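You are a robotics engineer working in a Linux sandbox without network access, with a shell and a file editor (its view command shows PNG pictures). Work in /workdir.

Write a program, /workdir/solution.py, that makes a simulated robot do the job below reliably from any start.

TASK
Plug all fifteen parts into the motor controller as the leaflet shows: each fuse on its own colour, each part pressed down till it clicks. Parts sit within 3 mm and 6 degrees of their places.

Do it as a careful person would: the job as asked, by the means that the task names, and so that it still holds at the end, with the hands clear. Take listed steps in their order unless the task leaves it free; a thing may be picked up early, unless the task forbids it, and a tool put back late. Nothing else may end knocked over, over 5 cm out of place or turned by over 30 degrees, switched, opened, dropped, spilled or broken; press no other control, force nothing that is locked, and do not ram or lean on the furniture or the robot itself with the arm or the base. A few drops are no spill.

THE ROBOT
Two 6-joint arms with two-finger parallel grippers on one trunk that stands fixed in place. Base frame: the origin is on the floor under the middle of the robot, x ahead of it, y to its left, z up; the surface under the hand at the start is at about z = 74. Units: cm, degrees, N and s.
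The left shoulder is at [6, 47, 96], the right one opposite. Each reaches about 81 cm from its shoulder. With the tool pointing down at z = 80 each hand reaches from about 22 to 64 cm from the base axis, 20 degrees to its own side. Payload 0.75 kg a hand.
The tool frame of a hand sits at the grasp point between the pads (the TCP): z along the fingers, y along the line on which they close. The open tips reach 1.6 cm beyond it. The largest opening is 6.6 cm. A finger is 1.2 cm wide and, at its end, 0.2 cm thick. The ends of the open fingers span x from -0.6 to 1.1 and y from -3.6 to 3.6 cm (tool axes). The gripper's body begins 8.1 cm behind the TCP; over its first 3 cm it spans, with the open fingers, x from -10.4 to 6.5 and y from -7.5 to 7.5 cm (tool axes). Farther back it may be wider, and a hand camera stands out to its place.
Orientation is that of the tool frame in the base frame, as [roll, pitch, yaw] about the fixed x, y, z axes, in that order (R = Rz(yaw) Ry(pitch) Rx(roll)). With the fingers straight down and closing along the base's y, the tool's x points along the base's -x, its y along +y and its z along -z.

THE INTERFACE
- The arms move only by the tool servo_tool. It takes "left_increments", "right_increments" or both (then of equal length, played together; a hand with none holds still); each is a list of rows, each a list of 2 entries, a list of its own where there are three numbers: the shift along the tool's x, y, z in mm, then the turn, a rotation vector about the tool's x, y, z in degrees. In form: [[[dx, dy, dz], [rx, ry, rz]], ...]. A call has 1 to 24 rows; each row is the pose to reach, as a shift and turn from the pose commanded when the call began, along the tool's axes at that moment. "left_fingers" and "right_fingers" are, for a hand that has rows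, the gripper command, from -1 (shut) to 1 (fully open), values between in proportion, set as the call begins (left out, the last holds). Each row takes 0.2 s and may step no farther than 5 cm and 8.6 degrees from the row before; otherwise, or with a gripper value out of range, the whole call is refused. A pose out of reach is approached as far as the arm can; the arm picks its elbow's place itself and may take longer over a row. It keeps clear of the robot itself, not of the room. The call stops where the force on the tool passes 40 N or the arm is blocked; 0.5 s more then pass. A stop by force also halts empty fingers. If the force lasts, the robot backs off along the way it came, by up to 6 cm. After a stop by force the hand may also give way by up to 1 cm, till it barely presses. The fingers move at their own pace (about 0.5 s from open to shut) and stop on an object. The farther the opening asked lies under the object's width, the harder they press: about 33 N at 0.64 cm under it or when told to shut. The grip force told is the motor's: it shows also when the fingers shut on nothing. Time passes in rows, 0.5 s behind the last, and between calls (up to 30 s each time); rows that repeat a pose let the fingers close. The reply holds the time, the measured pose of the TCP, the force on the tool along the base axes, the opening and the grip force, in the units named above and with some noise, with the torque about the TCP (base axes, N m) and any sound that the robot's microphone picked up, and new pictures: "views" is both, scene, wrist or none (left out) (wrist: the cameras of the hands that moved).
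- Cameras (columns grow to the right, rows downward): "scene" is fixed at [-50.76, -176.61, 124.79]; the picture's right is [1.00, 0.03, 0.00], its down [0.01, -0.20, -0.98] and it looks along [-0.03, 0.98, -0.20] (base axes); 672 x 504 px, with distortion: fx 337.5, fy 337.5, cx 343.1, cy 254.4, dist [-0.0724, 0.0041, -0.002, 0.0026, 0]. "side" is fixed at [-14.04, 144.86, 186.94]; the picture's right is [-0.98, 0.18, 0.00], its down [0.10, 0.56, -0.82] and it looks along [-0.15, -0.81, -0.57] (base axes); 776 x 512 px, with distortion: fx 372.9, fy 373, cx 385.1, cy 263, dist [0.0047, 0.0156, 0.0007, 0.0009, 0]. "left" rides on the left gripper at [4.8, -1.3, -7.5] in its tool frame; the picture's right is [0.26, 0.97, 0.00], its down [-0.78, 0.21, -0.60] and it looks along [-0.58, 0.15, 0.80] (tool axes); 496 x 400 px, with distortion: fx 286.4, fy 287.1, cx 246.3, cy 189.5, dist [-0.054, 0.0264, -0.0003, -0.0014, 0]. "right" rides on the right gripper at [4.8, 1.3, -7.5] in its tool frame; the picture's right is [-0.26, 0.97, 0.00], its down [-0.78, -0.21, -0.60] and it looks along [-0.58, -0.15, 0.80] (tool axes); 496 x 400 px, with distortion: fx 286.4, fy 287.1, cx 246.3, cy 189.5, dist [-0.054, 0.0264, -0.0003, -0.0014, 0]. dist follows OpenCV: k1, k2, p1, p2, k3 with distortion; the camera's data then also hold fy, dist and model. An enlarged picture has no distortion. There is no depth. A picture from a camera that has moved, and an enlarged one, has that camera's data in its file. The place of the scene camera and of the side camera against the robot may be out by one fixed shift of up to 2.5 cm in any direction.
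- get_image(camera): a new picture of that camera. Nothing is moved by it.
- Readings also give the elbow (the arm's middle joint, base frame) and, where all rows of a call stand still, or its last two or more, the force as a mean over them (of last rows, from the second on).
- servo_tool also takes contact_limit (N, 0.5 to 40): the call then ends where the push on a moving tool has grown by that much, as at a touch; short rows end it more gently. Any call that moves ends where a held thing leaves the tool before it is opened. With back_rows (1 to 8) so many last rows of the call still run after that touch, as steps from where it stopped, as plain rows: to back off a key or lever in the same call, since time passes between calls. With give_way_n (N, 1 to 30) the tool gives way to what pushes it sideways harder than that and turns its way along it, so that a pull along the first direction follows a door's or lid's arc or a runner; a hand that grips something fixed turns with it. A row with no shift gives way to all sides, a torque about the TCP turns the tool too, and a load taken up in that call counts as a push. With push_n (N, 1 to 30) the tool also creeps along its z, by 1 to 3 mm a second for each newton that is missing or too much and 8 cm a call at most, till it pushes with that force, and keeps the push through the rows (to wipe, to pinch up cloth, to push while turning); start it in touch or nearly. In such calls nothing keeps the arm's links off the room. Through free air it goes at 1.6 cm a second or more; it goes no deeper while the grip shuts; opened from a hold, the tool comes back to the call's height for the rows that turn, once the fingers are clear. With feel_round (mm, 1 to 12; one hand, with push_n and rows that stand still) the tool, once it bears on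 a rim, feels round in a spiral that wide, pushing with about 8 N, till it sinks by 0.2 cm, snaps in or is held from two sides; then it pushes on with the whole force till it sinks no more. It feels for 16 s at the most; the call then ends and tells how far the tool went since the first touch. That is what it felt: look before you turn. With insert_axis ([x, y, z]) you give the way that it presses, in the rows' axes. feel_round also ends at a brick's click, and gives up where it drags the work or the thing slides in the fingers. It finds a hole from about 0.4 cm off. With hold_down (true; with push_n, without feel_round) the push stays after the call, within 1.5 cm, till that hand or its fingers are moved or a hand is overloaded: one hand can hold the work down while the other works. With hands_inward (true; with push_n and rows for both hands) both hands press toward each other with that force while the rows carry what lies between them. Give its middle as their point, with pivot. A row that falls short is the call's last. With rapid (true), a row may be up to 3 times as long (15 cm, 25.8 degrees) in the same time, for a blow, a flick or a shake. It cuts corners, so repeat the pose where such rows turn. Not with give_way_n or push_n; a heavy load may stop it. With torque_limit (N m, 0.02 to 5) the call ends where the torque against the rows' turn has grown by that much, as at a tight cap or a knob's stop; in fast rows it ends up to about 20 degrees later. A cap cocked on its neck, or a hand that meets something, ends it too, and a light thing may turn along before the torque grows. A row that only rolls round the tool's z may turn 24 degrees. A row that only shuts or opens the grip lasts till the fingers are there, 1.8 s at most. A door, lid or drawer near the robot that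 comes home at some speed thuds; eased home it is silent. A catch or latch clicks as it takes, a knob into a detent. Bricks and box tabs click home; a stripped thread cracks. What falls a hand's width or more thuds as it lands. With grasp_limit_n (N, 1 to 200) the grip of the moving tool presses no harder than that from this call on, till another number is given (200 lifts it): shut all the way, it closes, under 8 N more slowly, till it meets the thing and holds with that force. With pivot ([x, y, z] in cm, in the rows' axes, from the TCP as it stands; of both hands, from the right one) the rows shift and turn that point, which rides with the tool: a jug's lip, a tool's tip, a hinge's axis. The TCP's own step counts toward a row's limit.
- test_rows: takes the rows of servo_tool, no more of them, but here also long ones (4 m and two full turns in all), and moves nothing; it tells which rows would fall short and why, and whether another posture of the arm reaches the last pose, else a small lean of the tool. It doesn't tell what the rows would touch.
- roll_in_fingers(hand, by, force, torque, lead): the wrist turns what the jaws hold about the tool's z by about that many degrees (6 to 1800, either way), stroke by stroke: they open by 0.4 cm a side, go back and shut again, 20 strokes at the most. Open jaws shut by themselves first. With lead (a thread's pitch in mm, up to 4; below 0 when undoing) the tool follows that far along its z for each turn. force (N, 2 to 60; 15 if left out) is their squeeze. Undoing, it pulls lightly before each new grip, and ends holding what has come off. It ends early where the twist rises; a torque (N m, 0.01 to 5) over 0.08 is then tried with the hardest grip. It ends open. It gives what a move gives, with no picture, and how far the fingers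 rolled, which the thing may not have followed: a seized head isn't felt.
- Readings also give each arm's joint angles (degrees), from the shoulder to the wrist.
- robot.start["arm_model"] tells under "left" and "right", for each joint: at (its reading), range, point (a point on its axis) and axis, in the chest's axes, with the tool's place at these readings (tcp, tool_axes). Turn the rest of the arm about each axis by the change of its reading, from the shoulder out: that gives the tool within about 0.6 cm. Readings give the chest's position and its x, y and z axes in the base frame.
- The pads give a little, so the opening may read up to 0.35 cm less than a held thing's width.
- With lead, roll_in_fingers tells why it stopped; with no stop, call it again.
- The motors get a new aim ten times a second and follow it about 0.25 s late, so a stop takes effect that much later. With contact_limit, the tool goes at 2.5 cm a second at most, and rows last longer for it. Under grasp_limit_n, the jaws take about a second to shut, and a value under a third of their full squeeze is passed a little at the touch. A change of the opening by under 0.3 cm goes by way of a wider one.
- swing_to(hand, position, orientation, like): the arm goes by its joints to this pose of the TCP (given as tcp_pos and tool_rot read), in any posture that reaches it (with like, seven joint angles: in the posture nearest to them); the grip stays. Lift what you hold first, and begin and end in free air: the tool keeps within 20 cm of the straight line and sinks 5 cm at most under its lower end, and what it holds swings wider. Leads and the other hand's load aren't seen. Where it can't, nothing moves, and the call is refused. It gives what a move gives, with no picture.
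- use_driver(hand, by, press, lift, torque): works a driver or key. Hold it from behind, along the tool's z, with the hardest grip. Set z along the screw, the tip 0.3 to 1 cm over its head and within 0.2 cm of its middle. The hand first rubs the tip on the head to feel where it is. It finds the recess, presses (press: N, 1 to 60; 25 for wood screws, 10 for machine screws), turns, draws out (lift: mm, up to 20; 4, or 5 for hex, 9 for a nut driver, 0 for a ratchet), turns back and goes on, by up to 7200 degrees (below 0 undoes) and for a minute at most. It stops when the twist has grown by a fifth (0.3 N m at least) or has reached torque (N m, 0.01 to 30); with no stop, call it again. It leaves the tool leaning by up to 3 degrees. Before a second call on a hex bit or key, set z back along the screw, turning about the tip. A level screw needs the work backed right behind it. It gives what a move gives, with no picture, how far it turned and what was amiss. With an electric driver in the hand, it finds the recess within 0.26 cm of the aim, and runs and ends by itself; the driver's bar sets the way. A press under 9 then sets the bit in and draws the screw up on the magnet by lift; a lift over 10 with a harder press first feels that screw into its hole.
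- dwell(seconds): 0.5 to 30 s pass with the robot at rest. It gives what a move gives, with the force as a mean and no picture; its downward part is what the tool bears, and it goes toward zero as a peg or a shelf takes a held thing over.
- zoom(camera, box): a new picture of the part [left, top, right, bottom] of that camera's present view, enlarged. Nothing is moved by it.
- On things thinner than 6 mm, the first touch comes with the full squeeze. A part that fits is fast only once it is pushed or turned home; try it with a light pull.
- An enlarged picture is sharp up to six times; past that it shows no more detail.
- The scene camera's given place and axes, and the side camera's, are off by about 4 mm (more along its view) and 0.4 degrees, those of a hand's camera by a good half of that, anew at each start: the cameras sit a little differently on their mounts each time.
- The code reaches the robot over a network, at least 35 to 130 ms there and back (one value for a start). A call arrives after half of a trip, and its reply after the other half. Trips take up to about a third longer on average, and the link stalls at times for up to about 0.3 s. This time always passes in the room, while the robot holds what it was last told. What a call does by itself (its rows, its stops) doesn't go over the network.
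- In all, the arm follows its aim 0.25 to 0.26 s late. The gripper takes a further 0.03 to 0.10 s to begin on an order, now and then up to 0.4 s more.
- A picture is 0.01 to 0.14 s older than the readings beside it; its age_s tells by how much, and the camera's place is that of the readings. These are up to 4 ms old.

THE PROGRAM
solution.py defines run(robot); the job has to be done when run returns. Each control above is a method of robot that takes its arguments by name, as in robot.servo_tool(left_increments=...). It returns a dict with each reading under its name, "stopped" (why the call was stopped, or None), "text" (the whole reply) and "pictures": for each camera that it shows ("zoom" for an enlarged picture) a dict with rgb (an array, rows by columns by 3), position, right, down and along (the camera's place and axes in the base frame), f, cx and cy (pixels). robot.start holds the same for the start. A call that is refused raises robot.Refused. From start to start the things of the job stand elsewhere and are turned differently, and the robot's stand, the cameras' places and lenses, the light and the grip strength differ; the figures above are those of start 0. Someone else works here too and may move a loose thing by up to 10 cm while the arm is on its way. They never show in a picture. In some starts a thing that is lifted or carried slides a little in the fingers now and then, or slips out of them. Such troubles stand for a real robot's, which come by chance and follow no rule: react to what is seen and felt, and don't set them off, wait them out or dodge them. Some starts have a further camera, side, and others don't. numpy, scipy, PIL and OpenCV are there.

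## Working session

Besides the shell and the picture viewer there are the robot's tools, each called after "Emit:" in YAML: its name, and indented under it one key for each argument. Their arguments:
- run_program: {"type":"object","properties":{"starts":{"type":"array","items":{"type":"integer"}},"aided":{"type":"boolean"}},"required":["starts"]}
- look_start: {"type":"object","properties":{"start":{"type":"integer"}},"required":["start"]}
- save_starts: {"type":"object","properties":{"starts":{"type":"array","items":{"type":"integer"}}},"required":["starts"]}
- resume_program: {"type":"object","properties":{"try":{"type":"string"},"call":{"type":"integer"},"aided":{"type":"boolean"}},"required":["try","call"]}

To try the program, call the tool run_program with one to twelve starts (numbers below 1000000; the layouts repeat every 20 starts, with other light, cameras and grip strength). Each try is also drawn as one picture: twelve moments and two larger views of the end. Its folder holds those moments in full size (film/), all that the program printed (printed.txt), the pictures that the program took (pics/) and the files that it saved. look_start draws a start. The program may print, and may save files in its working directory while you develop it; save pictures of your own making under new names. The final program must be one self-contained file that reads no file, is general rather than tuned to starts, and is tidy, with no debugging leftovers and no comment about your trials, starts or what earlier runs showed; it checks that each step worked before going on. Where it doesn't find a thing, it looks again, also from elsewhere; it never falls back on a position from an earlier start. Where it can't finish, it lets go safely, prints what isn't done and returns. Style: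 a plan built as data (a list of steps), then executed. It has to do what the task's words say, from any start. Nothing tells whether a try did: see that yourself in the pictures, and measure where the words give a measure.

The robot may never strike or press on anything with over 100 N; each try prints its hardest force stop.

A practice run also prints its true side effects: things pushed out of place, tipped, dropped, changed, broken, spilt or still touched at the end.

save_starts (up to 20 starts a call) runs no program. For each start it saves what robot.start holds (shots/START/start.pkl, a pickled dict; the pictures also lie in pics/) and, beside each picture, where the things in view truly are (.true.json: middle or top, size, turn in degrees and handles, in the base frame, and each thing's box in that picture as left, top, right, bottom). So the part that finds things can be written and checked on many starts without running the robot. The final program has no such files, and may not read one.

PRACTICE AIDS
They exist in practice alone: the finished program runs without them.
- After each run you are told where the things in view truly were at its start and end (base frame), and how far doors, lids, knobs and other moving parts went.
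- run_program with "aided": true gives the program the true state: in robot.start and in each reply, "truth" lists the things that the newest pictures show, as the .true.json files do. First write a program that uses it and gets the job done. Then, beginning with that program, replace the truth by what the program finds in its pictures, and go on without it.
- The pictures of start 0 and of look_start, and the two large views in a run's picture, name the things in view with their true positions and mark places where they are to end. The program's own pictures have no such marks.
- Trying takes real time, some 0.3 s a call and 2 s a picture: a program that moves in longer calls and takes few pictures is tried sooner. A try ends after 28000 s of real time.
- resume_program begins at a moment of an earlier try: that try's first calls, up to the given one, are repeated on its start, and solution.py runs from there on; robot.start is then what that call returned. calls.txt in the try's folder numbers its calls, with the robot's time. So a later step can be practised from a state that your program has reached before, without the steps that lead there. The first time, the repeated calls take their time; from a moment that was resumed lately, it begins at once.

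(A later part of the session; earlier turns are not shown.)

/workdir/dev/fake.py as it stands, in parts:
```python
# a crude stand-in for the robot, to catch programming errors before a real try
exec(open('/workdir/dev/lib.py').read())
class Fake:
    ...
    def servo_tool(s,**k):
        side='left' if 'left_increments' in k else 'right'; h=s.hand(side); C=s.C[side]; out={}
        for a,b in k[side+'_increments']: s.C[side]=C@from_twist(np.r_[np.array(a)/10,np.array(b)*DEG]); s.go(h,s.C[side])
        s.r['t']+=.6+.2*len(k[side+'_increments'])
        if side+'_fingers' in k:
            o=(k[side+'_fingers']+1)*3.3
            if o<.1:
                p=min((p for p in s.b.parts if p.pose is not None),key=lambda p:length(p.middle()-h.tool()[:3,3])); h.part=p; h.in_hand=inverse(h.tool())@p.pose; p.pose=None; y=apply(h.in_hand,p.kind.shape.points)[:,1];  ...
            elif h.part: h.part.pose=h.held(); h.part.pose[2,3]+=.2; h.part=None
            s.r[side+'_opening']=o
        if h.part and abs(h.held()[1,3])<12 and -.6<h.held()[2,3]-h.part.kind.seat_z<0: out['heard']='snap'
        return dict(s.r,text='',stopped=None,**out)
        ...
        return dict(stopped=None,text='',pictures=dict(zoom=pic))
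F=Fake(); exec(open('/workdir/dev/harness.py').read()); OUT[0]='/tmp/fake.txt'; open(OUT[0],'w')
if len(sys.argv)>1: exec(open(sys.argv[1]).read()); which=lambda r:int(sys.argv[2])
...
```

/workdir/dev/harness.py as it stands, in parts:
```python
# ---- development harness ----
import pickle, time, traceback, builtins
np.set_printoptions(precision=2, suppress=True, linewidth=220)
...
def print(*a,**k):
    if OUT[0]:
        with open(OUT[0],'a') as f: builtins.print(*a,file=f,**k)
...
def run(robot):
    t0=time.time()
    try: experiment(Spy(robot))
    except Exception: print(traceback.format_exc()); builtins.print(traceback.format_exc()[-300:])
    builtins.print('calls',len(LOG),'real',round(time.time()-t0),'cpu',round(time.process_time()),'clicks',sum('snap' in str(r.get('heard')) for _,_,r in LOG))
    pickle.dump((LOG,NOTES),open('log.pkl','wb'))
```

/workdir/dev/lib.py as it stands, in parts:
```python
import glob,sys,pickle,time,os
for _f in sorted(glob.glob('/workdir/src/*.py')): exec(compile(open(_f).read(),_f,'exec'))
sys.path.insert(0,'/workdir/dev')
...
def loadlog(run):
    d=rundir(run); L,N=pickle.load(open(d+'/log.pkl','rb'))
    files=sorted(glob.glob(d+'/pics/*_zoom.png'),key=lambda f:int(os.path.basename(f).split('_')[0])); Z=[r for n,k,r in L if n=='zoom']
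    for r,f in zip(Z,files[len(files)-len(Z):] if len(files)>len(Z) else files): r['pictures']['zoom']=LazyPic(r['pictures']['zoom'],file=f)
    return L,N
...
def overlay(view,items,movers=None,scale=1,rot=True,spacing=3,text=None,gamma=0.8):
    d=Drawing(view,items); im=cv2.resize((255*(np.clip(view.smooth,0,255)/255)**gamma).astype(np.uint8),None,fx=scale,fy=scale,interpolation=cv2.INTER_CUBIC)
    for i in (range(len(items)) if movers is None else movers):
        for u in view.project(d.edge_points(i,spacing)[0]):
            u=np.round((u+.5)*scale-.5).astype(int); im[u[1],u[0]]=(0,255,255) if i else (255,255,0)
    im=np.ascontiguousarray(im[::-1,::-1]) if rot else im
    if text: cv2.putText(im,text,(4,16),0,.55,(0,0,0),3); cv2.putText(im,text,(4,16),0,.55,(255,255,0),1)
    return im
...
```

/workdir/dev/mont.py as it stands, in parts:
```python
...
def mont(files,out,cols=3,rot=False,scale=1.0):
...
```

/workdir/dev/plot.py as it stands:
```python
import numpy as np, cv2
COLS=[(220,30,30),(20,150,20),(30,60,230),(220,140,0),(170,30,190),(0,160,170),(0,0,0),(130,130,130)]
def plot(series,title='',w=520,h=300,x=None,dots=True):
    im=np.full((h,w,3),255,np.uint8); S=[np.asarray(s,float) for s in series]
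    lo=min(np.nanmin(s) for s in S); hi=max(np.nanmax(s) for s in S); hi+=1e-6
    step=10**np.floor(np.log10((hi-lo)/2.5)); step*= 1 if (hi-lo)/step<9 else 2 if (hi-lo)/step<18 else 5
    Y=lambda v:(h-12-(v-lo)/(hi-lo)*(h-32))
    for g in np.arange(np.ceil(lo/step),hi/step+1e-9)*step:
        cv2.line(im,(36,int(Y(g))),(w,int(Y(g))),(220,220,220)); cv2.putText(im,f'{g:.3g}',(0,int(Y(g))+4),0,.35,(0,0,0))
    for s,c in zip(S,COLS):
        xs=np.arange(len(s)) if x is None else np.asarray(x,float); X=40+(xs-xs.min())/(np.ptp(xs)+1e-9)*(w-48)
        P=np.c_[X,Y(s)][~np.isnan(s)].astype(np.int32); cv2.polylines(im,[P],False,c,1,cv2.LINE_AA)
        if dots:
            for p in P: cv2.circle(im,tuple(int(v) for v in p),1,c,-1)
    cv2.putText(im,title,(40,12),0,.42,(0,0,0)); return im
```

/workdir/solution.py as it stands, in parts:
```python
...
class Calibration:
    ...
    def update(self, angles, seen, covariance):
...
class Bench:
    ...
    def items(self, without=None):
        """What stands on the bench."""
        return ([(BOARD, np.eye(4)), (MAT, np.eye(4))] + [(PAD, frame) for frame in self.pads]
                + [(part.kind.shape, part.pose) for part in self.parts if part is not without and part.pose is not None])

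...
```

```bash
cd /workdir && cut -c1-230 runs/013_start1/out.txt | grep -v "^ *[0-9]* *sight" | head -60; grep -c sight runs/013_start1/out.txt;  grep "sight.*fuse" runs/013_start1/out.txt | cut -c1-150 | tail -20
```

```text
1   move l [ 37.95  29.84 100.1 ] miss [-0.05 -0.16  0.1   0.58 -0.59  0.16] F [-7.8, 3.7, -1.3] op 6.59 0.1
3   move r [ 38.06 -29.79 100.11] miss [ 0.06  0.21  0.11 -0.61 -0.54  0.14] F [-8.6, -5.0, -2.6] op 6.59 0.1
5   move l [ 43.14   4.12 100.09] miss [ 0.14  0.12  0.09  0.28 -0.26 -0.17] F [-12.4, 15.8, -6.5] op 6.59 0.2
6 board True
6   reg l 0.76 256 [-0.01  0.06 -0.04 -0.12 -0.05 -0.01] 
7   move l [-11.42   6.19  13.52] miss [ 0.19  0.01 -0.05 -0.04 -0.03 -0.07] F [1.0, -1.6, 3.6] op 6.59 0.1
8   reg l 0.82 345 [ 0.15 -0.09  0.08  0.46 -0.09  0.18] 
9   move l [-6.04 11.32  6.24] miss [-0.11  0.1   0.08  0.25  0.23 -0.18] F [14.6, -11.4, -5.3] op 6.59 0.0
10   reg l 0.64 527 [ 0.07 -0.59 -0.08  1.14 -1.02  0.67] 
11   move l [-8.7   8.67  4.76] miss [-0.09  0.   -0.02  0.23  0.25 -0.26] F [10.3, -12.7, -5.3] op 6.59 0.0
12   reg l 0.79 403 [ 0.45  0.34 -0.59 -1.26 -1.15 -0.7 ] 
13   move l [-12.64  21.81  17.74] miss [ 0.06 -0.03 -0.06  0.18  0.25  0.11] F [2.7, -0.9, -5.7] op 6.59 0.1
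14   reg l 0.52 45 [ 0.09 -0.08  0.51  0.28 -0.23  0.21] 
14 pad True 0.84 [array([ 1.19, 21.88,  0.  ,  0.  , -0.  ,  0.17])]
15   move l [-10.21  22.7    7.77] miss [ 0.01  0.09 -0.03  0.29  0.34  0.01] F [0.5, -0.1, 3.9] op 6.59 0.0
16   reg l 0.81 283 [-0.15  0.25  0.35 -0.22  0.96  0.21] 
17   move l [-11.98  25.93   8.96] miss [ 0.02 -0.07 -0.04  0.1  -0.28 -0.14] F [10.0, -6.0, -5.0] op 6.59 0.0
18   move r [42.89 -4.   99.76] miss [-0.11 -0.   -0.24 -0.17 -0.06  0.32] F [-12.8, -15.7, -5.7] op 6.59 0.1
19 board True
19   reg r 0.84 458 [ 0.02 -0.07 -0.11  0.07 -0.11  0.13] 
20   move r [-11.52  -5.91  13.1 ] miss [ 0.02  0.02 -0.16 -0.28 -0.18  0.05] F [0.8, 0.7, 4.1] op 6.59 0.2
21   reg r 0.88 320 [ 0.1  -0.03  0.08  0.27  0.27 -0.45] 
22   move r [ -5.97 -10.92   5.96] miss [ 0.07  0.01  0.06 -0.24  0.08  0.04] F [1.8, 0.7, 3.6] op 6.59 0.0
23   reg r 0.63 471 [ 0.1   0.55 -0.31  0.18 -0.85  0.1 ] 
24   move r [-8.52 -8.34  4.52] miss [-0.09  0.06 -0.01  0.22  0.25  0.04] F [10.2, 11.7, -5.1] op 6.59 0.0
25   reg r 0.89 277 [-0.01 -0.7   0.28  0.36  1.04  0.21] 
26   move r [-12.27 -21.62  17.33] miss [ 0.38 -0.03 -0.14  0.09 -0.26 -0.03] F [3.8, 2.2, -5.2] op 6.59 0.1
27   reg r 0.92 67 [-0.1   0.11 -0.01 -0.02 -0.79 -0.31] 
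27 pad True 0.88 [array([ 1.19, 21.88,  0.  ,  0.  , -0.  ,  0.17]), array([  1.27, -21.92,  -0.  ,   0.  ,  -0.  ,   0.07])]
28   move r [-10.   -22.3    7.48] miss [ 0.08  0.05 -0.04 -0.19  0.29 -0.11] F [-0.1, -0.4, 3.6] op 6.59 0.0
29   reg r 0.83 259 [-0.1  -0.14  0.19 -0.1   0.48 -0.33] 
30   move r [-11.79 -26.03   9.14] miss [ 0.21 -0.03  0.14 -0.24 -0.13 -0.14] F [10.1, 4.6, -4.2] op 6.59 0.1
[('relay', array([-5.88, 25.29])), ('relay', array([-5.83, 17.88])), ('driver', array([ 1.12, 22.01])), ('driver', array([ 1.11, 16.76])), ('knob', array([ 8.3 , 17.46])), ('terminal plug', array([  8.25, -22.08])), ('terminal plu
Traceback (most recent call last):
  File "solution.py", line 1419, in run
    try: experiment(Spy(robot))
         ~~~~~~~~~~^^^^^^^^^^^^
  File "solution.py", line 1426, in experiment
    for name in {1:['20 A','TORQUE','10 A'],2:['DRIVER 1','DRIVER 3','DISPLAY'],3:['MOTOR 3','MOTOR 1'],4:['RELAY 1','PROCESSOR']}[n]: w.plug_in(name)
                                                                                                                                       ~~~~~~~~~^^^^^^
  File "solution.py", line 1360, in plug_in
    part = max((part for part in self.bench.parts if part.kind is socket.kind and not part.socket),
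ValueError: max() iterable argument is empty

44
29   sight red fuse 0.31 12.0 56 at [ -5.64 -17.17  -1.11  -0.07   0.     0.04] by [ 0.01 -0.49  0.   -0.07  0.    0.04]
29   sight red fuse 0.18 12.0 50 at [ -5.83 -24.81  -1.11   0.     0.02   0.01] by [-0.09 -0.34  0.    0.    0.02  0.01]
29   sight red fuse 0.31 12.0 47 at [ -5.44 -17.08  -1.11  -0.02   0.03   0.04] by [-0.4  -0.39 -0.   -0.02  0.03  0.04]
29   sight blue fuse 0.35 8.0 50 at [ -6.47 -22.86  -1.11   0.    -0.06   0.  ] by [-0.44 -0.48  0.    0.   -0.06  0.  ]
29   sight blue fuse 0.30 12.0 55 at [ -5.65 -17.2   -1.11  -0.03   0.     0.05] by [-0.01 -0.53  0.   -0.03  0.    0.05]
29   sight blue fuse 0.34 8.0 50 at [ -6.48 -22.86  -1.11   0.    -0.06   0.  ] by [-0.2  -0.48  0.    0.   -0.06  0.  ]
29   sight blue fuse 0.38 10.6 57 at [ -6.35 -25.71  -1.11  -0.02  -0.     0.03] by [ 0.19 -0.1  -0.   -0.02 -0.    0.03]
29   sight yellow fuse 0.31 12.0 61 at [ -5.63 -17.06  -1.11  -0.07   0.01  -0.05] by [ 0.01 -0.38  0.   -0.07  0.01 -0.05]
29   sight yellow fuse 0.19 12.0 48 at [ -5.83 -25.02  -1.11  -0.     0.03   0.01] by [-0.09 -0.55 -0.   -0.    0.03  0.01]
29   sight yellow fuse 0.26 12.0 46 at [ -5.43 -17.07  -1.11  -0.02   0.02   0.02] by [-0.39 -0.37 -0.   -0.02  0.02  0.02]
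```

```bash
cd /workdir && for n in 2 3; do sed -n '/^\[(/,$p' runs/013_start$n/out.txt | cut -c1-260 | grep -v "^  File\|^    " | head -40; done
```

```text
[('relay', array([-5.96, 24.88])), ('relay', array([-5.97, 17.4 ])), ('driver', array([ 1.07, 21.51])), ('driver', array([ 1.04, 16.23])), ('knob', array([ 8.21, 16.84])), ('terminal plug', array([  8.17, -22.1 ])), ('terminal plug', array([  8.16, -27.34])), 
30 == DRIVER 1 t 42.1 left 0 25 [ 1.07 21.51 -1.11] -> [0.4 9.2 0.1] 0
31   move l [ 0.88 21.66  3.84] miss [-0.02  0.15 -0.11  0.19 -0.1  -0.04] F [1.8, -0.6, 4.0] op 3.7 0.0
32   reg l 0.53 341 [-0.02 -0.14  0.02 -0.5   0.36 -0.16] 
32   sight driver 0.68 1.9 169 at [ 1.06 21.51 -1.1  -0.1   0.02  0.12] by [-0.01 -0.    0.01 -0.1   0.03  0.14]
33   move l [ 0.9  21.54  2.06] miss [ 0.    0.03 -0.05 -0.08  0.09 -0.03] F [-3.2, 2.1, 5.6] op 3.7 0.0
34   reg l 0.57 348 [ 0.01 -0.03 -0.04  0.08  0.03  0.11] 
34   sight driver 0.60 2.6 261 at [ 1.04 21.49 -1.09 -0.3   0.12  0.12] by [-0.02 -0.01  0.01 -0.2   0.1   0.01]
35   move l [ 0.93 21.5   1.52] miss [ 0.04 -0.01  0.2   0.07 -0.19  0.04] F [0.3, -0.1, 7.4] op 3.71 0.1
36   press l 1.5 {'opening': 0} went [ 0.03  0.14 -0.02  0.34  0.04 -0.15] F [-9.9, 7.1, 1.7] op 1.97 32.9
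37   move l [ 0.99 21.55  2.78] miss [ 0.03 -0.08 -0.02  0.02  0.23 -0.03] F [0.8, -0.5, -7.6] op 1.97 33.3 held [ 1.07 21.55  0.19 -0.27  0.35  0.1 ]
38   move l [0.28 9.05 4.38] miss [-0.03 -0.14 -0.02 -0.04 -0.   -0.28] F [0.6, -1.5, 2.9] op 1.97 33.2 held [ 0.37  9.06  1.78 -0.04 -0.   -0.28]
39   move r [-3.83 -4.04  8.41] miss [ 0.27  0.13 -0.04 -0.2   0.03 -0.05] F [-14.8, -10.6, 1.1] op 6.59 0.0
41   reg l 0.60 733 [ 0.13  0.2  -0.37 -1.18 -1.87 -1.11] 
41   reg r 0.61 962 [-0.29  0.37  0.34 -1.16 -0.78 -0.71] 
41   sight driver 0.21 6.0 452 at [ 0.8   9.36  1.41 -2.48  1.09  3.38] by [ 0.19  0.09  0.09 -1.33  2.99  4.67]
41   sight driver 0.37 4.6 459 at [  0.37   9.06   1.94 -14.58  -2.02   0.4 ] by [ -0.24  -0.21   0.62 -13.42  -0.03   1.52]
41   sight driver 0.24 4.8 454 at [ 0.43  9.45  1.77 -1.36  1.84 -0.78] by [ 0.1   0.17  0.44 -0.34 -6.31  0.68]
41   sight driver 0.28 4.7 428 at [ 0.42  9.3   1.97 -5.71 -5.93  1.54] by [-0.47  0.03  0.62 -4.59  5.98  2.31]
41   sight driver 0.18 6.3 590 at [-0.65  9.25  2.25 -3.85 18.26  6.49] by [-0.65 -0.04  0.83 -1.56 -1.78  8.26]
41   sight driver 0.10 8.5 378 at [ 0.29  8.73  2.9  -1.2   6.37  1.5 ] by [-0.93 -0.53  1.44  0.05 30.23  2.41]
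42   move l [0.44 8.92 3.19] miss [-0.1  -0.03 -0.07 -0.22  0.22 -0.1 ] F [-16.3, 16.4, 3.1] op 1.97 32.9 held [ 0.3   9.16  1.23 -0.22  0.22 -0.1 ]
44   reg l 0.65 727 [ 0.08 -0.07  0.01 -0.48 -0.48 -0.61] 
44   reg r 0.59 806 [-0.02 -0.08 -0.1   0.11  0.14  0.06] 
44   sight driver 0.58 4.2 426 at [ 0.63  9.07  1.07 -2.8  -0.34 -2.23] by [ 0.23 -0.01 -0.17 -2.09 -0.08 -1.53]
44   sight driver 0.58 4.2 445 at [ 0.62  9.07  1.07 -2.86 -0.36 -2.32] by [ 0.23 -0.01 -0.17 -2.16 -0.1  -1.61]
44   sight driver 0.56 4.2 426 at [ 0.62  9.07  1.08 -2.75 -0.34 -2.14] by [ 0.5  -0.02 -0.19 -2.64 -9.84 -3.51]
44   sight driver 0.57 4.2 433 at [ 0.63  9.07  1.07 -2.88 -0.39 -2.35] by [-0.04  0.01 -0.2  -1.56  9.64  0.45]
44   sight driver 0.25 9.1 402 at [ 0.06  8.94  2.7   1.49 23.36  6.44] by [ 0.26 -0.15  1.35  1.52  2.3   1.78]
44   sight driver 0.56 4.1 420 at [ 0.64  9.07  1.06 -3.07 -0.54 -2.71] by [-0.35  0.04 -0.3  -0.93 21.2   2.56]
45   move l [0.35 8.78 3.92] miss [ 0.03 -0.09  0.5  -0.19  0.02 -0.51] F [-18.2, 21.1, 5.9] op 1.97 32.6 held [ 0.43  9.1   1.8  -0.19  0.02 -0.51]
47   reg l 0.67 774 [-0.08  0.07 -0.04 -0.13  0.02  0.02] 
47   reg r 0.64 881 [-0.04  0.08  0.03 -0.2  -0.1  -0.09] 
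47   sight driver 0.41 4.0 441 at [ 0.38  9.18  1.73 -0.38  0.27 -0.02] by [ 0.03  0.01 -0.03 -0.05  0.23  0.48]
47   sight driver 0.41 4.1 438 at [ 0.38  9.18  1.72 -0.5   0.3  -0.15] by [ 0.04  0.01 -0.04 -0.17  0.26  0.34]
47   sight driver 0.41 4.1 444 at [ 0.39  9.18  1.72 -0.43  0.22 -0.06] by [ 0.31  0.02 -0.06 -0.25 -9.45 -2.25]
47   sight driver 0.42 4.1 430 at [ 0.39  9.18  1.72 -0.56  0.13 -0.31] by [-0.23  0.02 -0.06 -0.06  9.73  2.86]
47   sight driver 0.25 8.5 517 at [-0.31  8.77  3.28  0.37 19.32 -2.77] by [-0.06 -0.38  1.41 -1.04 -1.88 -8.16]
47   sight driver 0.40 4.0 412 at [ 0.46  9.2   1.69 -0.44 -1.22 -0.5 ] by [-0.48  0.07 -0.17  0.22 19.94  5.9 ]
   # 48 servo_tool t 62.6 | stops so far: 1, the hardest at 40 N / stopped in row 2 (left hand): the force on the tool passed its limit at 40 N (the readings are from after the stop); the commanded pose is now the measured one
[('relay', array([-5.53, 17.42])), ('relay', array([-5.54, 24.85])), ('driver', array([ 1.46, 21.47])), ('knob', array([ 8.49, 16.83])), ('terminal plug', array([  8.29, -21.98])), ('terminal plug', array([  8.31, -27.21])), ('terminal plug', array([  8.27, -1
30 == MOTOR 3 t 39.9 right 0 30 [  8.27 -16.74  -1.11] -> [-11.3    0.    -1.36] 30
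31   move r [  8.08 -16.81   3.93] miss [-0.08 -0.07 -0.04 -0.08  0.17  0.15] F [3.8, 2.2, 4.6] op 3.69 0.2
32   reg r 0.85 299 [ 0.05 -0.51 -0.21  0.18 -0.74  0.29] 
32   sight terminal plug 0.98 1.4 107 at [  8.28 -16.74  -1.13  -0.02  -0.14   0.14] by [ 0.02 -0.   -0.02 -0.02 -0.11  0.1 ]
33   move r [  8.18 -16.84   2.16] miss [ 0.01 -0.1   0.06  0.02  0.06 -0.01] F [-14.6, -9.0, 3.9] op 3.69 0.0
34   reg r 0.77 294 [ 0.03  0.    0.03 -0.44  0.02 -0.38] 
34   sight terminal plug 0.89 1.7 164 at [  8.28 -16.75  -1.14  -0.2    0.71  -0.18] by [ 0.   -0.01 -0.01 -0.19  0.85 -0.32]
35   move r [  8.16 -16.78   1.46] miss [-0.05 -0.04  0.17 -0.13 -0.03  0.13] F [-17.8, -11.3, 8.5] op 3.69 0.2
36   press r 1.5 {'opening': 0} went [ 0.02  0.04  0.01  0.12 -0.01 -0.04] F [-2.8, -1.7, 0.4] op 1.98 31.8
37   move r [  8.16 -16.82   1.64] miss [-0.02 -0.08 -1.12 -0.09  0.55 -0.12] F [12.3, 6.9, -18.4] op 1.98 31.8 held [  8.24 -16.83  -0.96  -0.3    1.27  -0.29]
   # 38 servo_tool t 51.9 | stops so far: 1, the hardest at 40 N / stopped in row 5 (right hand): the force on the tool passed its limit at 40 N (the readings are from after the stop); the commanded pose is now the measured one
Traceback (most recent call last):
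<run_path>.Trouble: stopped in row 5 (right hand): the force on the tool passed its limit at 40 N (the readings are from after the stop); the commanded pose is now the measured one
```

```bash
cd /workdir && sed -n '/^\[(/,$p' runs/013_start4/out.txt | cut -c1-230 | grep -v "^  File\|^    " | head -90; cat dev/mont.py
```

```text
[('relay', array([-5.71, 25.26])), ('relay', array([-5.69, 17.84])), ('driver', array([ 1.23, 16.71])), ('driver', array([ 1.32, 21.94])), ('knob', array([ 8.39, 17.39])), ('terminal plug', array([  8.24, -22.01])), ('terminal plu
30 == RELAY 1 t 38.7 left 180 25 [-5.71 25.26 -1.1 ] -> [-11.3    0.    -1.36] 90
31   move l [-5.84 25.31  4.17] miss [-0.08  0.05 -0.2   0.17  0.32  0.19] F [1.1, -0.9, 3.9] op 4.3 0.2
32   reg l 0.91 304 [-0.06  0.26 -0.1  -0.95  0.21 -1.73] 
32   sight relay 0.93 3.6 221 at [-5.66 25.29 -1.08  0.21 -1.05 -0.  ] by [ 0.05  0.03  0.02  0.14 -0.54 -0.17]
33   move l [-5.8  25.27  2.41] miss [-0.07 -0.01 -0.27  0.24  0.01 -0.27] F [0.5, -0.4, 3.6] op 4.3 0.2
34   reg l 0.87 266 [-0.04  0.04 -0.01  0.15 -0.01 -0.  ] 
34   sight relay 0.86 2.5 340 at [-5.65 25.31 -1.07  0.48 -1.22 -0.01] by [ 0.02  0.02  0.    0.27 -0.16 -0.  ]
35   move l [-5.73 25.23  1.66] miss [-0.   -0.05 -0.23 -0.15 -0.04  0.19] F [-3.1, 1.9, 3.8] op 4.3 0.1
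36   move l [-5.83 25.33  1.73] miss [-0.09  0.05 -0.16  0.01  0.24 -0.23] F [7.9, -4.0, -6.2] op 4.3 0.0
37   press l 1.5 {'opening': 0} went [-0.02 -0.09 -0.02 -0.04 -0.1  -0.08] F [15.3, -6.7, 2.5] op 2.61 33.1
38   move l [-5.67 25.23  2.79] miss [ 0.17 -0.01 -0.22 -0.15 -0.36  0.13] F [16.8, -7.4, -8.4] op 2.61 32.6 held [-5.45 25.25  0.01  0.33 -1.58  0.12]
39   move l [-11.53  -0.06   2.05] miss [-0.22  0.08 -0.27  0.09  0.22  0.05] F [-1.3, 2.4, 5.0] op 2.61 32.9 held [-11.54   0.09  -0.73   0.25   0.1   90.05]
40   move r [-15.92 -14.04   6.9 ] miss [-0.04  0.12  0.07 -0.13 -0.06  0.02] F [-9.0, -6.5, 1.7] op 6.6 0.0
42   reg l 0.89 158 [ 0.1   0.04 -0.05 -0.84 -0.33 -0.16] 
42   reg r 0.72 118 [0.06 0.39 0.03 0.54 0.15 0.29] 
42   sight relay 0.40 4.0 812 at [-11.4    0.09  -0.95  -0.35  -1.21  90.53] by [ 0.04 -0.02 -0.01  1.1  -0.77  0.64]
42   sight relay 0.49 2.9 730 at [-11.51   0.61  -0.38  -0.15   1.08  88.06] by [-0.08  0.51  0.56 -0.23  0.8  -1.84]
42   sight relay 0.52 2.8 763 at [-11.51   0.84  -0.36   3.87  -3.53  88.36] by [-0.08  0.28  0.54 -4.71  0.62 -1.48]
42   sight relay 0.51 2.9 717 at [-11.52   0.6   -0.38  -0.11   1.55  87.71] by [-0.08  0.96  0.51  9.49  0.86 -2.24]
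42   sight relay 0.40 2.7 787 at [-11.45   0.98  -0.33   5.76  -6.36  86.8 ] by [ -0.02  -0.13   0.42 -13.66   0.54  -3.01]
42   sight relay 0.41 3.6 662 at [-11.49  -0.39  -0.46 -18.35  19.81  87.26] by [-0.05  0.51  0.27 -1.84  0.77 -1.28]
43   move l [-11.27  -0.68   1.2 ] miss [-0.05 -0.02 -0.11  0.21 -0.08 -0.28] F [0.8, 0.3, 4.3] op 2.61 32.5 held [-11.34  -0.01  -1.07   0.1   -0.23  89.72]
45   reg l 0.96 142 [ 0.1  -0.08 -0.03 -0.02  0.44 -0.52] 
45   reg r 0.61 121 [ 0.03 -0.03  0.03  0.23  0.16 -0.37] 
45   sight relay 0.55 3.2 790 at [-11.4    0.09  -1.     1.47  -0.77  89.36] by [-0.14  0.17  0.1   1.24  0.08  0.16]
45   sight relay 0.55 3.2 792 at [-11.4    0.09  -1.     1.47  -0.76  89.38] by [-0.14  0.17  0.1   1.23  0.08  0.18]
45   sight relay 0.54 3.2 791 at [-11.39   0.09  -1.     1.5   -0.82  89.36] by [-0.14 -0.29  0.05 -8.72 -0.02  0.15]
45   sight relay 0.45 3.2 764 at [-11.41  -0.48  -1.04  -7.98   9.79  88.94] by [-0.16  0.07  0.03 -1.52  0.95  0.03]
45   sight relay 0.34 3.2 795 at [-11.34   0.33  -0.99   5.01  -5.29  89.57] by [ -0.08  -0.59  -0.09 -15.63  -0.81   0.3 ]
45   sight relay 0.36 3.9 694 at [-11.32  -1.28  -1.03 -23.45  23.81  87.44] by [-0.07 -0.2  -0.12 -8.37  0.35  0.54]
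46   move l [-10.98  -0.97   1.05] miss [ 0.1  -0.18  0.46 -0.46  0.32  0.52] F [2.3, -1.1, 12.0] op 2.61 33.0 held [-11.22  -0.2   -1.16  -0.11   0.61  90.52]
47   press l 1.0 {} went [ 0.   -0.03  0.02  0.08 -0.2   0.11] F [0.2, 0.9, 0.2] op 2.61 33.3 held [-11.21  -0.22  -1.13  -0.22   0.39  90.63]
48   press l 0 {'opening': 4.21} went [ 0.   -0.01  0.01 -0.01 -0.06 -0.09] F [-5.9, 5.9, -0.2] op 4.21 0.1
49   move l [-10.99  -0.99   3.44] miss [-0.02  0.01 -0.14  0.32  0.15 -0.06] F [1.2, -1.0, -7.7] op 4.21 0.0
50   reg l 0.58 481 [-0.17  0.26  0.19  0.26  0.39  0.54] 
51   reg r 0.45 676 [-0.01 -0.01 -0.01 -0.02 -0.02  0.02] REG-FAILED
51   reg r 0.45 680 [-0.01 -0.01 -0.01 -0.01 -0.02  0.02] REG-FAILED
51   sight relay 0.54 3.7 878 at [-11.2   -0.33  -1.08   4.47  -4.27  91.61] by [ 0.01 -0.11  0.05  5.93  0.06  1.06]
51 == RELAY 1 t 66.3 right 0 45 [-11.2   -0.33  -1.08] -> [ 5.8 -4.4  0.1] 0
52   move l [-11.99  25.92   9.11] miss [ 0.01 -0.08  0.11  0.17 -0.17  0.42] F [9.4, -5.4, -4.0] op 4.21 0.1
53   move r [-11.16  -1.14   5.13] miss [ 0.02 -0.15 -0.05 -0.14  0.22 -0.18] F [-5.7, -5.9, 4.4] op 4.3 0.1
54   reg r 0.58 522 [-0.02 -0.14 -0.17 -1.33 -0.57 -0.19] 
54   sight relay 0.67 3.8 216 at [-11.24  -0.31  -1.11   4.88  -3.45  91.81] by [-0.04  0.02 -0.03 -0.27  0.76  0.23]
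55   move r [-11.19  -0.85   3.47] miss [-0.02  0.09  0.02 -0.01 -0.35  0.23] F [-10.6, -7.0, 5.0] op 4.3 0.0
56   reg r 0.56 512 [ 0.01 -0.25  0.14  0.04  0.45  0.02] 
56   sight relay 0.62 3.8 371 at [-11.2   -0.3   -1.2    2.57  -1.77  90.82] by [ 0.04  0.01 -0.09 -2.52 -0.39 -1.04]
57   move r [-11.22  -0.82   2.55] miss [-0.05 -0.05 -0.04 -0.03  0.19  0.1 ] F [-10.0, -9.4, 5.3] op 4.3 0.0
58   press r 1.5 {'opening': 0} went [-0.03  0.01 -0.07 -0.14  0.11 -0.03] F [-0.9, 1.3, -0.7] op 2.58 33.4
59   move r [-11.21  -0.87   3.65] miss [ 0.03 -0.06 -0.12 -0.24  0.04 -0.02] F [11.5, 8.5, -10.1] op 2.58 32.8 held [-11.27  -0.37  -0.02   2.42  -1.55  90.8 ]
61   move r [ 5.46 -4.48  5.38] miss [-0.01 -0.07 -0.12  0.05  0.16 -0.01] F [1.9, 2.5, 3.7] op 2.58 33.5 held [ 5.78 -4.46  1.68  0.05  0.16 -0.01]
62   move l [1.13 9.34 8.73] miss [-0.06  0.21  0.07  0.15 -0.15 -0.1 ] F [-15.4, 10.0, 0.7] op 6.6 0.0
64   reg r 0.78 443 [-0.23 -0.22 -0.19  0.15 -0.57  0.65] 
64   reg l 0.76 531 [-0.14  0.26 -0.01  0.5  -0.27  0.72] 
64   sight relay 0.60 4.7 714 at [ 5.36 -4.69  1.44  0.21  3.03  0.27] by [-0.2  -0.01  0.02  0.12  3.44 -0.43]
64   sight relay 0.59 4.7 705 at [ 5.37 -4.69  1.44  0.14  2.99  0.24] by [-0.2  -0.01  0.02  0.05  3.4  -0.47]
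64   sight relay 0.59 4.7 703 at [ 5.36 -4.7   1.44 -0.15  3.03  0.19] by [ 0.26 -0.01 -0.02 -0.16 -6.57 -0.56]
64   sight relay 0.45 4.7 688 at [ 5.43 -4.64  1.41  1.73  2.74  2.47] by [-0.6   0.04 -0.05  1.34 13.15  1.98]
64   sight relay 0.55 4.7 683 at [ 5.34 -4.68  1.43  0.34  3.99  1.42] by [  0.78   0.02  -0.18   0.66 -17.59   0.51]
64   sight relay 0.23 5.8 623 at [  6.08  -4.63   1.63   1.54 -15.73   3.02] by [-0.49  0.04  0.    0.77  6.67  2.66]
65   move r [ 5.3  -4.43  4.82] miss [-0.15 -0.03 -0.14 -0.07  0.31 -0.12] F [-1.7, -2.7, 3.6] op 2.58 33.5 held [ 5.63 -4.43  1.16 -0.07  0.31 -0.12]
67   reg r 0.78 400 [-0.03  0.02 -0.05  0.04 -0.01  0.04] 
67   reg l 0.77 500 [-0.05  0.02 -0.03  0.08  0.04  0.07] 
67   sight relay 0.54 4.8 728 at [ 5.53 -4.41  1.08 -0.71  1.46  0.26] by [-0.07  0.   -0.02 -0.68  1.16  0.34]
67   sight relay 0.53 4.8 715 at [ 5.54 -4.41  1.08 -0.51  1.31  0.29] by [-0.06  0.01 -0.02 -0.48  1.01  0.37]
67   sight relay 0.52 4.8 716 at [ 5.52 -4.41  1.08 -0.79  1.74  0.34] by [ 0.38  0.   -0.06 -0.64 -8.56  0.46]
67   sight relay 0.50 4.8 716 at [ 5.6  -4.4   1.08 -0.12  0.91  1.16] by [-0.47  0.01 -0.06 -0.27 10.61  1.24]
67   sight relay 0.46 4.8 626 at [ 5.47 -4.41  1.07 -0.55  3.63  0.42] by [  0.86   0.01  -0.23  -0.26 -18.66   0.55]
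67   sight relay 0.45 5.0 698 at [ 5.81 -4.41  1.05  0.65 -2.33  2.19] by [-0.8  -0.   -0.24  0.07 19.36  2.4 ]
68   move r [ 5.37 -4.53  4.72] miss [-0.07 -0.09 -0.16  0.04  0.2  -0.18] F [19.2, 20.5, -8.3] op 2.58 33.7 held [ 5.71 -4.49  1.04  0.04  0.2  -0.18]
69   move r [ 5.52 -4.42  4.46] miss [ 0.08  0.02  0.34 -0.08 -0.3   0.04] F [-15.7, -15.2, 5.6] op 2.58 32.7 held [ 5.89 -4.38  0.79 -0.08 -0.3   0.04]
69  blocked [0.09 0.02] aim [0. 0.]
70   move r [ 5.36 -4.49  4.68] miss [-0.04 -0.04 -0.2  -0.47  0.18  0.11] F [18.8, 19.2, -9.5] op 2.58 32.5 held [ 5.7  -4.48  1.   -0.47  0.18  0.11]
71   move r [ 5.4  -4.44  4.44] miss [ 0.    0.02  0.32 -0.44 -0.39  0.1 ] F [-9.8, -8.0, 7.8] op 2.58 33.3 held [ 5.78 -4.42  0.77 -0.44 -0.39  0.1 ]
71  blocked [-0.02 -0.02] aim [-0.05 -0.01]
72   move r [ 5.47 -4.44  4.72] miss [ 0.07 -0.01 -0.16 -0.23 -0.03 -0.02] F [1.2, 1.6, -8.4] op 2.58 33.0 held [ 5.83 -4.41  1.04 -0.23 -0.03 -0.02]
73   move r [ 5.51 -4.48  4.41] miss [ 0.1  -0.05  0.29 -0.01 -0.17 -0.07] F [-2.6, -3.0, 6.7] op 2.58 33.1 held [ 5.87 -4.44  0.74 -0.01 -0.17 -0.07]
73  blocked [ 0.07 -0.04] aim [-0.04  0.02]
74   move r [ 5.34 -4.47  4.53] miss [-0.05 -0.06 -0.35 -0.11  0.45 -0.12] F [15.9, 15.3, -9.4] op 2.58 33.4 held [ 5.66 -4.44  0.85 -0.11  0.45 -0.12]
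75   move r [ 5.47 -4.44  4.38] miss [ 0.08 -0.03  0.26 -0.19 -0.    0.08] F [-3.2, -2.6, 8.5] op 2.58 33.4 held [ 5.82 -4.41  0.71 -0.19 -0.    0.08]
75  entered [ 0.02 -0.01  0.61 -0.19 -0.    0.08]
76   move r [ 5.54 -4.37  4.36] miss [ 0.07  0.08  0.79 -0.38 -0.49  0.26] F [-15.1, -13.3, 10.4] op 2.58 33.2 held [ 5.92 -4.36  0.69 -0.57 -0.49  0.34]
77   press r 10 {} went [-0.05 -0.03 -0.01 -0.12 -0.16  0.14] F [15.1, 15.3, 5.6] op 2.58 32.8 held [ 5.88 -4.4   0.68 -0.68 -0.65  0.47]
78   press r 14 {} went [ 0.01  0.    0.01  0.01 -0.12 -0.  ] F [-2.8, -3.9, 11.1] op 2.58 32.8 held [ 5.9  -4.4   0.69 -0.68 -0.77  0.47]
79   press r 0 {} went [-0.01  0.01 -0.03  0.   -0.13  0.01] F [1.4, 1.2, -3.3] op 2.58 32.8 held [ 5.89 -4.38  0.66 -0.68 -0.9   0.48]
80   move r [ 5.31 -4.38  4.84] miss [-0.17  0.   -0.23 -0.24  0.18  0.06] F [18.6, 17.6, -9.0] op 2.58 33.7 held [ 5.71 -4.39  1.17 -0.92 -0.72  0.54]
82   reg r 0.78 390 [-0.04  0.01  0.06 -0.04  0.07 -0.12] 
82   reg l 0.77 491 [-0.08  0.04 -0.01  0.08  0.    0.01] 
82   sight relay 0.64 4.9 669 at [ 5.68 -4.39  1.25 -0.6  -1.21 -0.15] by [ 0.02 -0.01  0.02  0.36 -0.57 -0.57]
82   sight relay 0.64 4.9 669 at [ 5.68 -4.39  1.25 -0.7  -1.24 -0.19] by [ 0.02 -0.01  0.02  0.26 -0.6  -0.61]
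import sys
from PIL import Image, ImageDraw
def mont(files,out,cols=3,rot=False,scale=1.0):
    ims=[Image.open(f).convert('RGB') if isinstance(f,str) else Image.fromarray(f) for f in files]
    if rot: ims=[i.rotate(180) for i in ims]
    if scale!=1: ims=[i.resize((int(i.width*scale),int(i.height*scale)),Image.LANCZOS) for i in ims]
    w=max(i.width for i in ims);h=max(i.height for i in ims)
    W=Image.new('RGB',(w*min(cols,len(ims)),h*((len(ims)+cols-1)//cols)))
    for k,i in enumerate(ims):
        if isinstance(files[k],str): ImageDraw.Draw(i).text((3,3),files[k].split('/')[-1],fill=(255,255,0))
        W.paste(i,(k%cols*w,k//cols*h))
    W.save(out)
if __name__=='__main__':
    a=sys.argv[1:]
    rot='-r' in a
    a=[x for x in a if x!='-r']
    mont(a[2:],'/tmp/m.png',int(a[0]),rot,float(a[1]))
```

```bash
cd /workdir && cat >> dev/lib.py <<'E'
class Player:
    """gives back the logged replies in order"""
    class Refused(Exception): pass
    class End(BaseException): pass
    def __init__(s,L,upto=None): s.L=L; s.start=L[0][2]; s.i=0; s.upto=upto or len(L)-1
    def __getattr__(s,name):
        def call(**k):
            s.i+=1
            if s.i>s.upto: raise Player.End('end')
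            n,k0,r=s.L[s.i]
            if n!=name or k.get('camera')!=k0.get('camera') or ('left_increments' in k)!=('left_increments' in k0): raise Player.End(f'diverged at {s.i}: {name} vs {n}')
            return r
        return call
def replay(run,exp,upto=None,hooks={},out='/tmp/replay.txt',src=None):
    """run exp (file) against a logged run. src: the solution.py of that time (default: present src)"""
    import builtins
    G={'__name__':'builtins'}
    if src: exec(compile(open(src).read(),src,'exec'),G)
    else:
        for f in sorted(glob.glob('/workdir/src/*.py'))+['/workdir/dev/harness.py']+([exp] if exp else []): exec(compile(open(f).read(),f,'exec'),G)
    G['OUT'][0]=out; open(out,'w'); G['HOOK'].update({k:(lambda *a,_f=f,**kw:_f(G,*a,**kw)) for k,f in hooks.items()})
    try: G['experiment'](G['Spy'](Player(loadlog(run)[0],upto)))
    except Player.End as e: builtins.print(run,e)
    except Exception as e: builtins.print(run,repr(e)[:200])
    return G
E
mkdir -p sols && cp solution.py sols/013.py && ls runs/013_start2 && cat > /tmp/a.py <<'E'
exec(open('/workdir/dev/lib.py').read())
ims=[]
def insp(G,r,b,s,kind,guess,views,*a,**k):
    S[G['N']()]=max(S.get(G['N'](),(-9,)),(r.merit,[overlay(v,[(kind.shape,r.pose)]+s.items()+v.foreground,None,text=str(G['N']())) for v in views]),key=lambda e:e[0])
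S={}
replay('013/2',None,hooks={'sight':lambda G,*a,**k:insp(G,*a,**k) if G['N']()>30 else None},src='/workdir/sols/013.py')
mont([i for n in (34,41,44,47) for i in S[n][1]][1:],'/tmp/m.png',2,scale=1.5)
E
python3 /tmp/a.py
```

```text
calls.txt
film
film.png
log.pkl
out.txt
pics
printed.txt
solution.py
013/2 Trouble('stopped in row 2 (left hand): the force on the tool passed its limit at 40 N (the readings are from after the stop); the commanded pose is now the measured one')
```

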